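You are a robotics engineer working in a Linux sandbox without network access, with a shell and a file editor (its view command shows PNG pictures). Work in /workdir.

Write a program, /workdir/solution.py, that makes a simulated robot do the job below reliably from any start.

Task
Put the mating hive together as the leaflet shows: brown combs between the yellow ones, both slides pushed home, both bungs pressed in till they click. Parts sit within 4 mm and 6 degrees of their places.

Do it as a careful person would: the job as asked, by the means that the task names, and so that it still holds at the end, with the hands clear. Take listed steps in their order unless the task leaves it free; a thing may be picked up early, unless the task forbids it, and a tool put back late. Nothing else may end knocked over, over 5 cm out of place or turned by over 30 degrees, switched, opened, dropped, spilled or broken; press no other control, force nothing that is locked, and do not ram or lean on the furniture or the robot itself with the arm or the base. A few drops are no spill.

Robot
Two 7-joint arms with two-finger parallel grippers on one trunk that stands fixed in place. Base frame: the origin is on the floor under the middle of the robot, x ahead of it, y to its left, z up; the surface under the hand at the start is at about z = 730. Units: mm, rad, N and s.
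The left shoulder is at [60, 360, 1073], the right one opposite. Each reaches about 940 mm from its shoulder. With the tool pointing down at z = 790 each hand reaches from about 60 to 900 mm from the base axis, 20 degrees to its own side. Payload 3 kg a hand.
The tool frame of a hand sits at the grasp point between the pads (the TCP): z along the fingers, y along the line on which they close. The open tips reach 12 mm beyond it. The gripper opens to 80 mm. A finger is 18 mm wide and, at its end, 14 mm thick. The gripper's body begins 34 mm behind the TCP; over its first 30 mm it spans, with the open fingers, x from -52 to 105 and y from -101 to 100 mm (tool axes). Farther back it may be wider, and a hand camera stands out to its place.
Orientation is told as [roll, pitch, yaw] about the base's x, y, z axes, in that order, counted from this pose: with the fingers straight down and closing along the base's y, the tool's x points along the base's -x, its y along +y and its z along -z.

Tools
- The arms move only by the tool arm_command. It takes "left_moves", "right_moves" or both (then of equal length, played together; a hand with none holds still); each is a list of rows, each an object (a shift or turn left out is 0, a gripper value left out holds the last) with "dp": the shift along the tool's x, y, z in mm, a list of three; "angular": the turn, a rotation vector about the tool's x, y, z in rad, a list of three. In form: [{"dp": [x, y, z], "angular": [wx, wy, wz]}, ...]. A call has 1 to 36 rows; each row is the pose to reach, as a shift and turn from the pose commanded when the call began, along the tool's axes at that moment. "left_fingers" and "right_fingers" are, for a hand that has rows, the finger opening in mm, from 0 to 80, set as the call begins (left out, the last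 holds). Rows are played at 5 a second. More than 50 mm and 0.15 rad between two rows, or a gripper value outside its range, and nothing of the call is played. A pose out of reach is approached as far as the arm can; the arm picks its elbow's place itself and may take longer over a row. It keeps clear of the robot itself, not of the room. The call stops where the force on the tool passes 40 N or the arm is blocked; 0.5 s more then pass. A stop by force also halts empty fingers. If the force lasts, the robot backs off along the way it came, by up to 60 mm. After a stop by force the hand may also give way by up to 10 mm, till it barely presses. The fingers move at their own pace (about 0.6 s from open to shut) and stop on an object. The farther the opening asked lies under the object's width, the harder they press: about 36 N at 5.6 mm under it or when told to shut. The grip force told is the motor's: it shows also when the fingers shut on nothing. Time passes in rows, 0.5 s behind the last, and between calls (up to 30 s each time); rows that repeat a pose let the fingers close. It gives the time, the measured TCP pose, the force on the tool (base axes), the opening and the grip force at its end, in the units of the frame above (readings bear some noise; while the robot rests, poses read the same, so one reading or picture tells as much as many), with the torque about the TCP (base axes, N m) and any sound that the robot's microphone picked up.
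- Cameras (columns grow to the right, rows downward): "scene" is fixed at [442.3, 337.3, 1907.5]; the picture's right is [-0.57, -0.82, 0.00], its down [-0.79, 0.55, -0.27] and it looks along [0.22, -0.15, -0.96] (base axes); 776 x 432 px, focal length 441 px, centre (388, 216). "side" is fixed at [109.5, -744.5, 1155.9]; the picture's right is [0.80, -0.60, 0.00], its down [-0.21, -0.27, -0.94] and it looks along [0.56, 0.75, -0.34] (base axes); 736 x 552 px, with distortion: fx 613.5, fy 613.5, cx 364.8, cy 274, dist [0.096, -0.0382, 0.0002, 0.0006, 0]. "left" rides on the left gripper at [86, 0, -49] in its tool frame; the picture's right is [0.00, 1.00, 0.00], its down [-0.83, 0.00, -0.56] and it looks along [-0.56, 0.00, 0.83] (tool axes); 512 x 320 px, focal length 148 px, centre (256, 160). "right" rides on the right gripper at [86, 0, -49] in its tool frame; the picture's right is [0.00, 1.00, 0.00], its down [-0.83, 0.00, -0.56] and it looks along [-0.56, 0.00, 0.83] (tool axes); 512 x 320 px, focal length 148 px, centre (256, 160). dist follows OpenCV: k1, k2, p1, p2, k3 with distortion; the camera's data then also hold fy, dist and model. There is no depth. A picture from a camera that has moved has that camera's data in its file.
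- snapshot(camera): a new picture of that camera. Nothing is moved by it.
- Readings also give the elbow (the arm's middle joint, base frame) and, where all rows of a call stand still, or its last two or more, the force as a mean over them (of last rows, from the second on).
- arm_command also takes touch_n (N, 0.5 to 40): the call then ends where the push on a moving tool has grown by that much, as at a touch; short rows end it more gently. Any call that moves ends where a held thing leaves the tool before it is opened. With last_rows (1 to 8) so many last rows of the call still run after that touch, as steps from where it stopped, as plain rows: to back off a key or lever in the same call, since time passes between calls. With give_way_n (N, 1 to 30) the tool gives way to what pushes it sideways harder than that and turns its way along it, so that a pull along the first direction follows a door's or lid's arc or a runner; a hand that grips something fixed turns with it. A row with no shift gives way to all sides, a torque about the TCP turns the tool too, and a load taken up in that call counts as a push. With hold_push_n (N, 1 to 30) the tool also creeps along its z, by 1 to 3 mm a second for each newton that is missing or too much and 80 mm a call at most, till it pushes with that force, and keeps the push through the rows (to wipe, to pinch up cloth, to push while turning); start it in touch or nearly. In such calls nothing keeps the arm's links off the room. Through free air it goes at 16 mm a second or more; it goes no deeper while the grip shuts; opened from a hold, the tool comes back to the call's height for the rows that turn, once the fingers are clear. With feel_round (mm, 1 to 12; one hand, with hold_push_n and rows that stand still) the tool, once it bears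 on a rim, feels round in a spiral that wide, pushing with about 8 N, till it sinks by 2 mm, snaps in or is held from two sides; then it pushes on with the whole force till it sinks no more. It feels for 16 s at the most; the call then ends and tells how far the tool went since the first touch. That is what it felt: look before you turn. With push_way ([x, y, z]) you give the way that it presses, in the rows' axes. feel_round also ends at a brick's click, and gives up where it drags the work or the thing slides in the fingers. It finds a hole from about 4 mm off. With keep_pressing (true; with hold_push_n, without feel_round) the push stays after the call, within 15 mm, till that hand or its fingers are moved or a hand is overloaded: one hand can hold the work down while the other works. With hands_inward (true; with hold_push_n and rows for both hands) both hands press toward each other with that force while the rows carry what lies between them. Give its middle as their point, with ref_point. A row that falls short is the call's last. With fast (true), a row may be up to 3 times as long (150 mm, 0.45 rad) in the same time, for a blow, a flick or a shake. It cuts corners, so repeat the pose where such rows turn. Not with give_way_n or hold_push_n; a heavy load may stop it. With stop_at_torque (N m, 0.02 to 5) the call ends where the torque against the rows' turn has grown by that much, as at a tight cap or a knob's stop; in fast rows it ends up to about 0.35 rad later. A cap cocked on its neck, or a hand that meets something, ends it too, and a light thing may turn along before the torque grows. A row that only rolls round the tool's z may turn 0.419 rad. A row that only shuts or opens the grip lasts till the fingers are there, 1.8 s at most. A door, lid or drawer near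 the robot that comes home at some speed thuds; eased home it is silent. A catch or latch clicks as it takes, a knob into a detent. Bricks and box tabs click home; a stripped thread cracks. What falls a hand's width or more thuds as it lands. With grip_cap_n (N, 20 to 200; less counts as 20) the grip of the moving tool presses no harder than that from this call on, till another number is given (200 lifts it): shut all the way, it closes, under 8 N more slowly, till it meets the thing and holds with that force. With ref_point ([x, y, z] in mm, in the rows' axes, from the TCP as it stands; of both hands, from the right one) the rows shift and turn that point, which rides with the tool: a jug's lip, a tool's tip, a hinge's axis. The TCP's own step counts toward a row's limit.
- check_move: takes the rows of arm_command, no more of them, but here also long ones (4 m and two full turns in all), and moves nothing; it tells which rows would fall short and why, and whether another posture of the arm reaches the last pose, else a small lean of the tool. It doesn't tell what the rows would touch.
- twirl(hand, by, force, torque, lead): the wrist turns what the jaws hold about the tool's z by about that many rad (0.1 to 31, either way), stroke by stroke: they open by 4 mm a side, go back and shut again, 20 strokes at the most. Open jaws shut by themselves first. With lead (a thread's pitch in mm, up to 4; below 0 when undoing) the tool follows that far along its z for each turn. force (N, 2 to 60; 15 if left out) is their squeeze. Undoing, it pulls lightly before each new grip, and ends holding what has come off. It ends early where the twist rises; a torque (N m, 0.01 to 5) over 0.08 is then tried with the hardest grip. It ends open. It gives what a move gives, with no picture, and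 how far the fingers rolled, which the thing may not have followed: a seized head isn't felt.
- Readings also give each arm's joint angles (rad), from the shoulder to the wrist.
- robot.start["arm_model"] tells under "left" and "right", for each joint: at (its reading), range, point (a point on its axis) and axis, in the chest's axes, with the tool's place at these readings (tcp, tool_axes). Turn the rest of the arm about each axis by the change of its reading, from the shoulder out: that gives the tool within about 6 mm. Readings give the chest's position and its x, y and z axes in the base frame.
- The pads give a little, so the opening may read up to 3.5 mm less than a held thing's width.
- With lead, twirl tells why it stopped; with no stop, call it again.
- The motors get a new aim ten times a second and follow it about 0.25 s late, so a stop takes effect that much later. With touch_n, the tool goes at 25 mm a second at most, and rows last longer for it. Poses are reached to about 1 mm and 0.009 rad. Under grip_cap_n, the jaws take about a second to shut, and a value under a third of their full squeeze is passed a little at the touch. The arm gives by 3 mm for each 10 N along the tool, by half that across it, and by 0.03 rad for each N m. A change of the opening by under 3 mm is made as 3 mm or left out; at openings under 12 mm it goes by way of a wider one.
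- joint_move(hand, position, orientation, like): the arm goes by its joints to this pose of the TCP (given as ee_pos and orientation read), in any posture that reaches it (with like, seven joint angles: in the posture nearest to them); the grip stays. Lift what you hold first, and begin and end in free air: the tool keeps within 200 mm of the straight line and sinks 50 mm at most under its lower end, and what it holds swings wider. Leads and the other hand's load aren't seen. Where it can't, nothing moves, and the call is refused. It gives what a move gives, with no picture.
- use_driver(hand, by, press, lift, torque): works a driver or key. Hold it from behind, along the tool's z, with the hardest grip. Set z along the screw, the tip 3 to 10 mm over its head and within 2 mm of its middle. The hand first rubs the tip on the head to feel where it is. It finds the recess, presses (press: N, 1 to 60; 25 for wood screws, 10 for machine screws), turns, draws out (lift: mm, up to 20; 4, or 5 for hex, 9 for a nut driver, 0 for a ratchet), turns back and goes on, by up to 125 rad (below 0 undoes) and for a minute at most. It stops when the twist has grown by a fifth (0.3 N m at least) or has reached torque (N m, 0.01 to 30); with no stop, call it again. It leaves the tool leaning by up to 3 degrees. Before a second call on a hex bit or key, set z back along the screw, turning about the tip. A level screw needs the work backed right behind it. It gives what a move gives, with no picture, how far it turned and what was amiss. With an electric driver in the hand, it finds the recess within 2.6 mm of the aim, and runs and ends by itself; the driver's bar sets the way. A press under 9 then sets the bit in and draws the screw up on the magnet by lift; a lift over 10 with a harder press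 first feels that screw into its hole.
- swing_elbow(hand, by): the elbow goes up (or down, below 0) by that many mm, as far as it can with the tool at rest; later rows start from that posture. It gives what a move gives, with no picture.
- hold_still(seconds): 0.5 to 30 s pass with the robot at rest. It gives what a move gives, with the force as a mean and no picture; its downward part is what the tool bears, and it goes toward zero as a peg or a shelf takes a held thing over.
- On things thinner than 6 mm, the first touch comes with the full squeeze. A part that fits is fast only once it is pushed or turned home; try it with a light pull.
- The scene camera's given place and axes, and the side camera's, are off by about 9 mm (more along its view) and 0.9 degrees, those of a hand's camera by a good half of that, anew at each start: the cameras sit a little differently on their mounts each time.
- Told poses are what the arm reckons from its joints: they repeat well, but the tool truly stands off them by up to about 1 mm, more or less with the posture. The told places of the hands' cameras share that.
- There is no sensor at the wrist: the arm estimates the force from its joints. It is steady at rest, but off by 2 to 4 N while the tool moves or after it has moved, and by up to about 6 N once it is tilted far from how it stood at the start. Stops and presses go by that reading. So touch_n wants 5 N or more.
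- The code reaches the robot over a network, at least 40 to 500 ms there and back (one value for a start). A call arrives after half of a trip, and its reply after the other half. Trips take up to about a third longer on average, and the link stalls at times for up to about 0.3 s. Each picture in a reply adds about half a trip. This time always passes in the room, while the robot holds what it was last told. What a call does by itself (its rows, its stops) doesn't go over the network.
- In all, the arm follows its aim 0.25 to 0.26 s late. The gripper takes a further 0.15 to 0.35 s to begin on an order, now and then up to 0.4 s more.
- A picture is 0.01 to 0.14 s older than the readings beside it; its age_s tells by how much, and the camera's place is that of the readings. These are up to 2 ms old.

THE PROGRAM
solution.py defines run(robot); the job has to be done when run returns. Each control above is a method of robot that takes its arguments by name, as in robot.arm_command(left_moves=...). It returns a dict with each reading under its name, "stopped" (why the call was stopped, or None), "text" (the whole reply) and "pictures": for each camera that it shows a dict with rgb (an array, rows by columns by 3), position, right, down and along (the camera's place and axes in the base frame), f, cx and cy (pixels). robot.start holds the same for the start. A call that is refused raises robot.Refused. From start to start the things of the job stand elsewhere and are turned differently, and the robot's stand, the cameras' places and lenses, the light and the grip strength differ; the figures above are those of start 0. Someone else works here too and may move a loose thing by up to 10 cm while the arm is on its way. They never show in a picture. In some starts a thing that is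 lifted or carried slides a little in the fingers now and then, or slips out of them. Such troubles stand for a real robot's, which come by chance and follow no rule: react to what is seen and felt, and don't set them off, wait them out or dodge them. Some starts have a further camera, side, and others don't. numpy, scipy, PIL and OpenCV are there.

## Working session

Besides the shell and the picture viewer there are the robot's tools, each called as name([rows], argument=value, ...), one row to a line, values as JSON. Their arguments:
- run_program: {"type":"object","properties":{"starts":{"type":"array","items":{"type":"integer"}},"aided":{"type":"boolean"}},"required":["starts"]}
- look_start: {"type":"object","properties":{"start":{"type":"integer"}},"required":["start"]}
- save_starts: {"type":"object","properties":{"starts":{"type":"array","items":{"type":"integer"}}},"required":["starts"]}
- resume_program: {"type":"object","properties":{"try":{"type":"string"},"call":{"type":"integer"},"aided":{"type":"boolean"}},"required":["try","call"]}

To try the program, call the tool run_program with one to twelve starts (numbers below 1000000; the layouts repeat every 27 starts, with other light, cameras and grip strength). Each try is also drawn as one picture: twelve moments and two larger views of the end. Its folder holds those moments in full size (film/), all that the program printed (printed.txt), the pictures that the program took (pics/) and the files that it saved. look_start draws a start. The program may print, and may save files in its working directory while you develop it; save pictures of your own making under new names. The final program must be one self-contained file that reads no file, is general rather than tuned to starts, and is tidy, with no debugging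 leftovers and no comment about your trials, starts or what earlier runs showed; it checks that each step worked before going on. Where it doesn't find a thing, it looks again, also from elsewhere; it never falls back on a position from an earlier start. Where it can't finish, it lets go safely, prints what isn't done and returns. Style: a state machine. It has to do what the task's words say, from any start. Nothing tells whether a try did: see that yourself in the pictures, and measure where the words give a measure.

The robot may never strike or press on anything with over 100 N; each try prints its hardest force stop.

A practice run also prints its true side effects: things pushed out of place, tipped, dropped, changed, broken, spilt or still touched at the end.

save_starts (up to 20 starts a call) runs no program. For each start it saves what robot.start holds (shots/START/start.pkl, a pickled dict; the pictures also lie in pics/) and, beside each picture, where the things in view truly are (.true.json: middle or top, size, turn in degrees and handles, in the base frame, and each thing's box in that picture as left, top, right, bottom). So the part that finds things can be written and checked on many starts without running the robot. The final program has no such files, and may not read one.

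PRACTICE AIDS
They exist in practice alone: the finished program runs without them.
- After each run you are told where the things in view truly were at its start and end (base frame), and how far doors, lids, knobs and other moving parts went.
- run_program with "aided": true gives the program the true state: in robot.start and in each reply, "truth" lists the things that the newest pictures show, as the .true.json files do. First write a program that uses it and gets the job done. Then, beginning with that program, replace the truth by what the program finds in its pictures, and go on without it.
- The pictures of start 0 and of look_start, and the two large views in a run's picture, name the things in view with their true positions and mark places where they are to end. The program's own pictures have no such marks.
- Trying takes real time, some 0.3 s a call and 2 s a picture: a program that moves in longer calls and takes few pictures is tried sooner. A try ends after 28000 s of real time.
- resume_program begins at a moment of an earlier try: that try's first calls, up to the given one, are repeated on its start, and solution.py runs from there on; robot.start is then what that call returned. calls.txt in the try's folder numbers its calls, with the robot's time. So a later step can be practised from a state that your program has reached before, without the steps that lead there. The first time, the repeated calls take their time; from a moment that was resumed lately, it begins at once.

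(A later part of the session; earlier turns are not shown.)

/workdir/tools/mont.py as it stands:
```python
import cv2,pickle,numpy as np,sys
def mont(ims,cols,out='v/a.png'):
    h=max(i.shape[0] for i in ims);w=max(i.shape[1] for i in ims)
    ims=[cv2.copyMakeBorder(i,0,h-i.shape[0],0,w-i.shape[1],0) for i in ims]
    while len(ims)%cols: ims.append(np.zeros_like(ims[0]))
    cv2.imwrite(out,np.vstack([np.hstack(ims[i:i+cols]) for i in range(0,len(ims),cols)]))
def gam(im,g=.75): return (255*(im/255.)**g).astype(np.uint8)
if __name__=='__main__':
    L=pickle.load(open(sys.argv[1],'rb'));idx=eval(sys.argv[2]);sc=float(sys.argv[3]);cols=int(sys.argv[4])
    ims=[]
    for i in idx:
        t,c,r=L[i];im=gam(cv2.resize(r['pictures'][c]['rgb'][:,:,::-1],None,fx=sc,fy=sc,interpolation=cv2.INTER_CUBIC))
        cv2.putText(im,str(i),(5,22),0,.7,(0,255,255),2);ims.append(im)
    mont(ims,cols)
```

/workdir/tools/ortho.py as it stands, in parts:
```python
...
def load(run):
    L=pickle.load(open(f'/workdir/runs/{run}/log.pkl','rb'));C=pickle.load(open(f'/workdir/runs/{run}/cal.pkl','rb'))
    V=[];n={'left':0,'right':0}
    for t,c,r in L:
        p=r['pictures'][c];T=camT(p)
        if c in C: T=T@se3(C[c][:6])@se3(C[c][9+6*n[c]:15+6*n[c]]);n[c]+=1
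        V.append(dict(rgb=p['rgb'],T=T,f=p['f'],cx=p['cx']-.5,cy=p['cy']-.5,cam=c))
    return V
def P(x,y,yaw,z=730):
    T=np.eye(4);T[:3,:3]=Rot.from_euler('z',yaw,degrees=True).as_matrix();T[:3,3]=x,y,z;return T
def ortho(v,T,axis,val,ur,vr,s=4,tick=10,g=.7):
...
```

View /workdir/v/a.png

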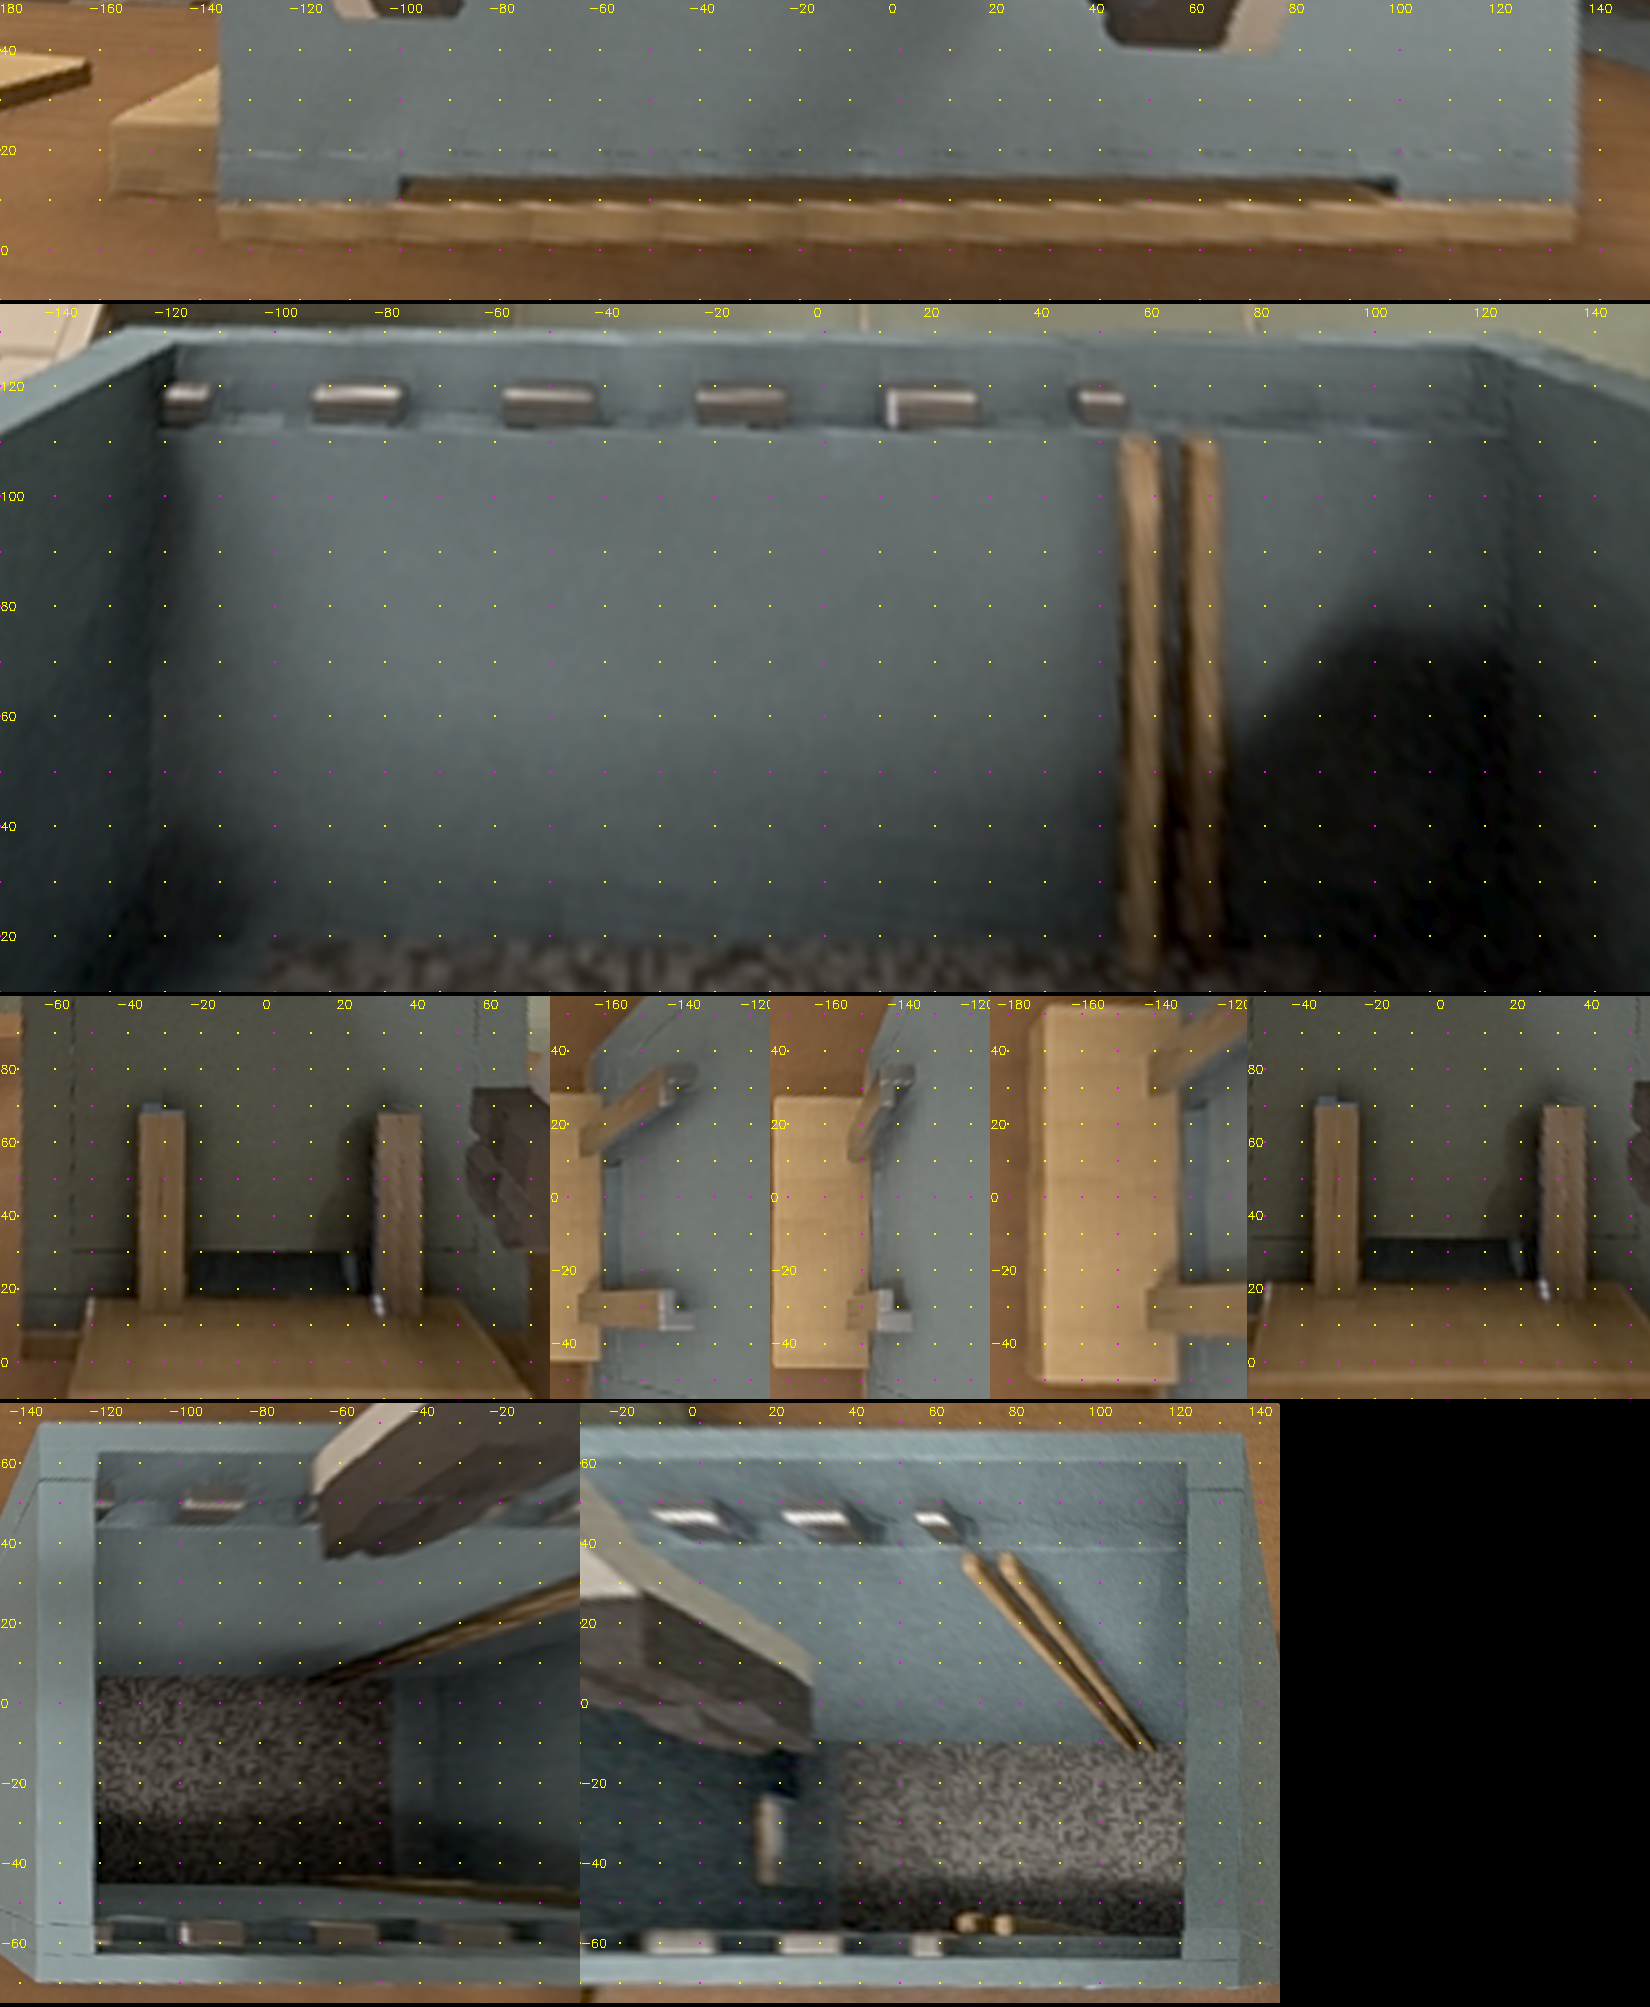

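```bash
cd /workdir && cat >> tools/ortho.py <<'EOF'
def sheet(rows,W=1700):
    out=[]
    for r in rows:
        h=max(i.shape[0] for i in r);i=np.hstack([cv2.copyMakeBorder(i,0,h-i.shape[0],0,3,0) for i in r])
        out.append(cv2.copyMakeBorder(i[:,:W],0,4,0,max(0,W-i.shape[1]),0))
    cv2.imwrite('/workdir/v/a.png',np.vstack(out))
EOF
python3 - <<'EOF'
import sys;sys.path.insert(0,'/workdir/tools')
from ortho import *
V=load('004_start0')
F=P(630,35,-88);B=P(632,-174,-76);Fe=P(630,-287,-91);C=P(795,406,-99);Rk=P(605,302,-87);Rf=P(893,-335,-13)
sheet([[ortho(V[8],F,2,3,(-115,115),(-90,90),s=3),ortho(V[8],F,2,20,(-30,30),(-95,-40),s=4),ortho(V[28],F,2,12,(60,120),(-80,-20),s=4),ortho(V[31],Fe,2,98,(-35,35),(-60,60),s=4)],
[ortho(V[26],B,2,26,(-60,55),(-75,75),s=3),ortho(V[27],B,2,79,(-60,-10),(-45,45),s=4),ortho(V[28],B,0,-27,(-50,50),(10,90),s=4),ortho(V[30],B,0,28,(-65,65),(0,120),s=3.5)],
[ortho(V[18],C,2,6,(-145,145),(-80,80),s=2.4),ortho(V[18],C,2,26,(-40,40),(-25,25),s=4),ortho(V[4],Rk,2,110,(-110,110),(-80,80),s=3)],
[ortho(V[6],Rk,0,88,(-80,80),(-5,120),s=3),ortho(V[36],Rf,2,90,(-160,160),(-40,40),s=2.2),ortho(V[31],Rf,0,-152,(-100,100),(-10,100),s=2.4)]])
EOF
```

```text
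(no output)
```

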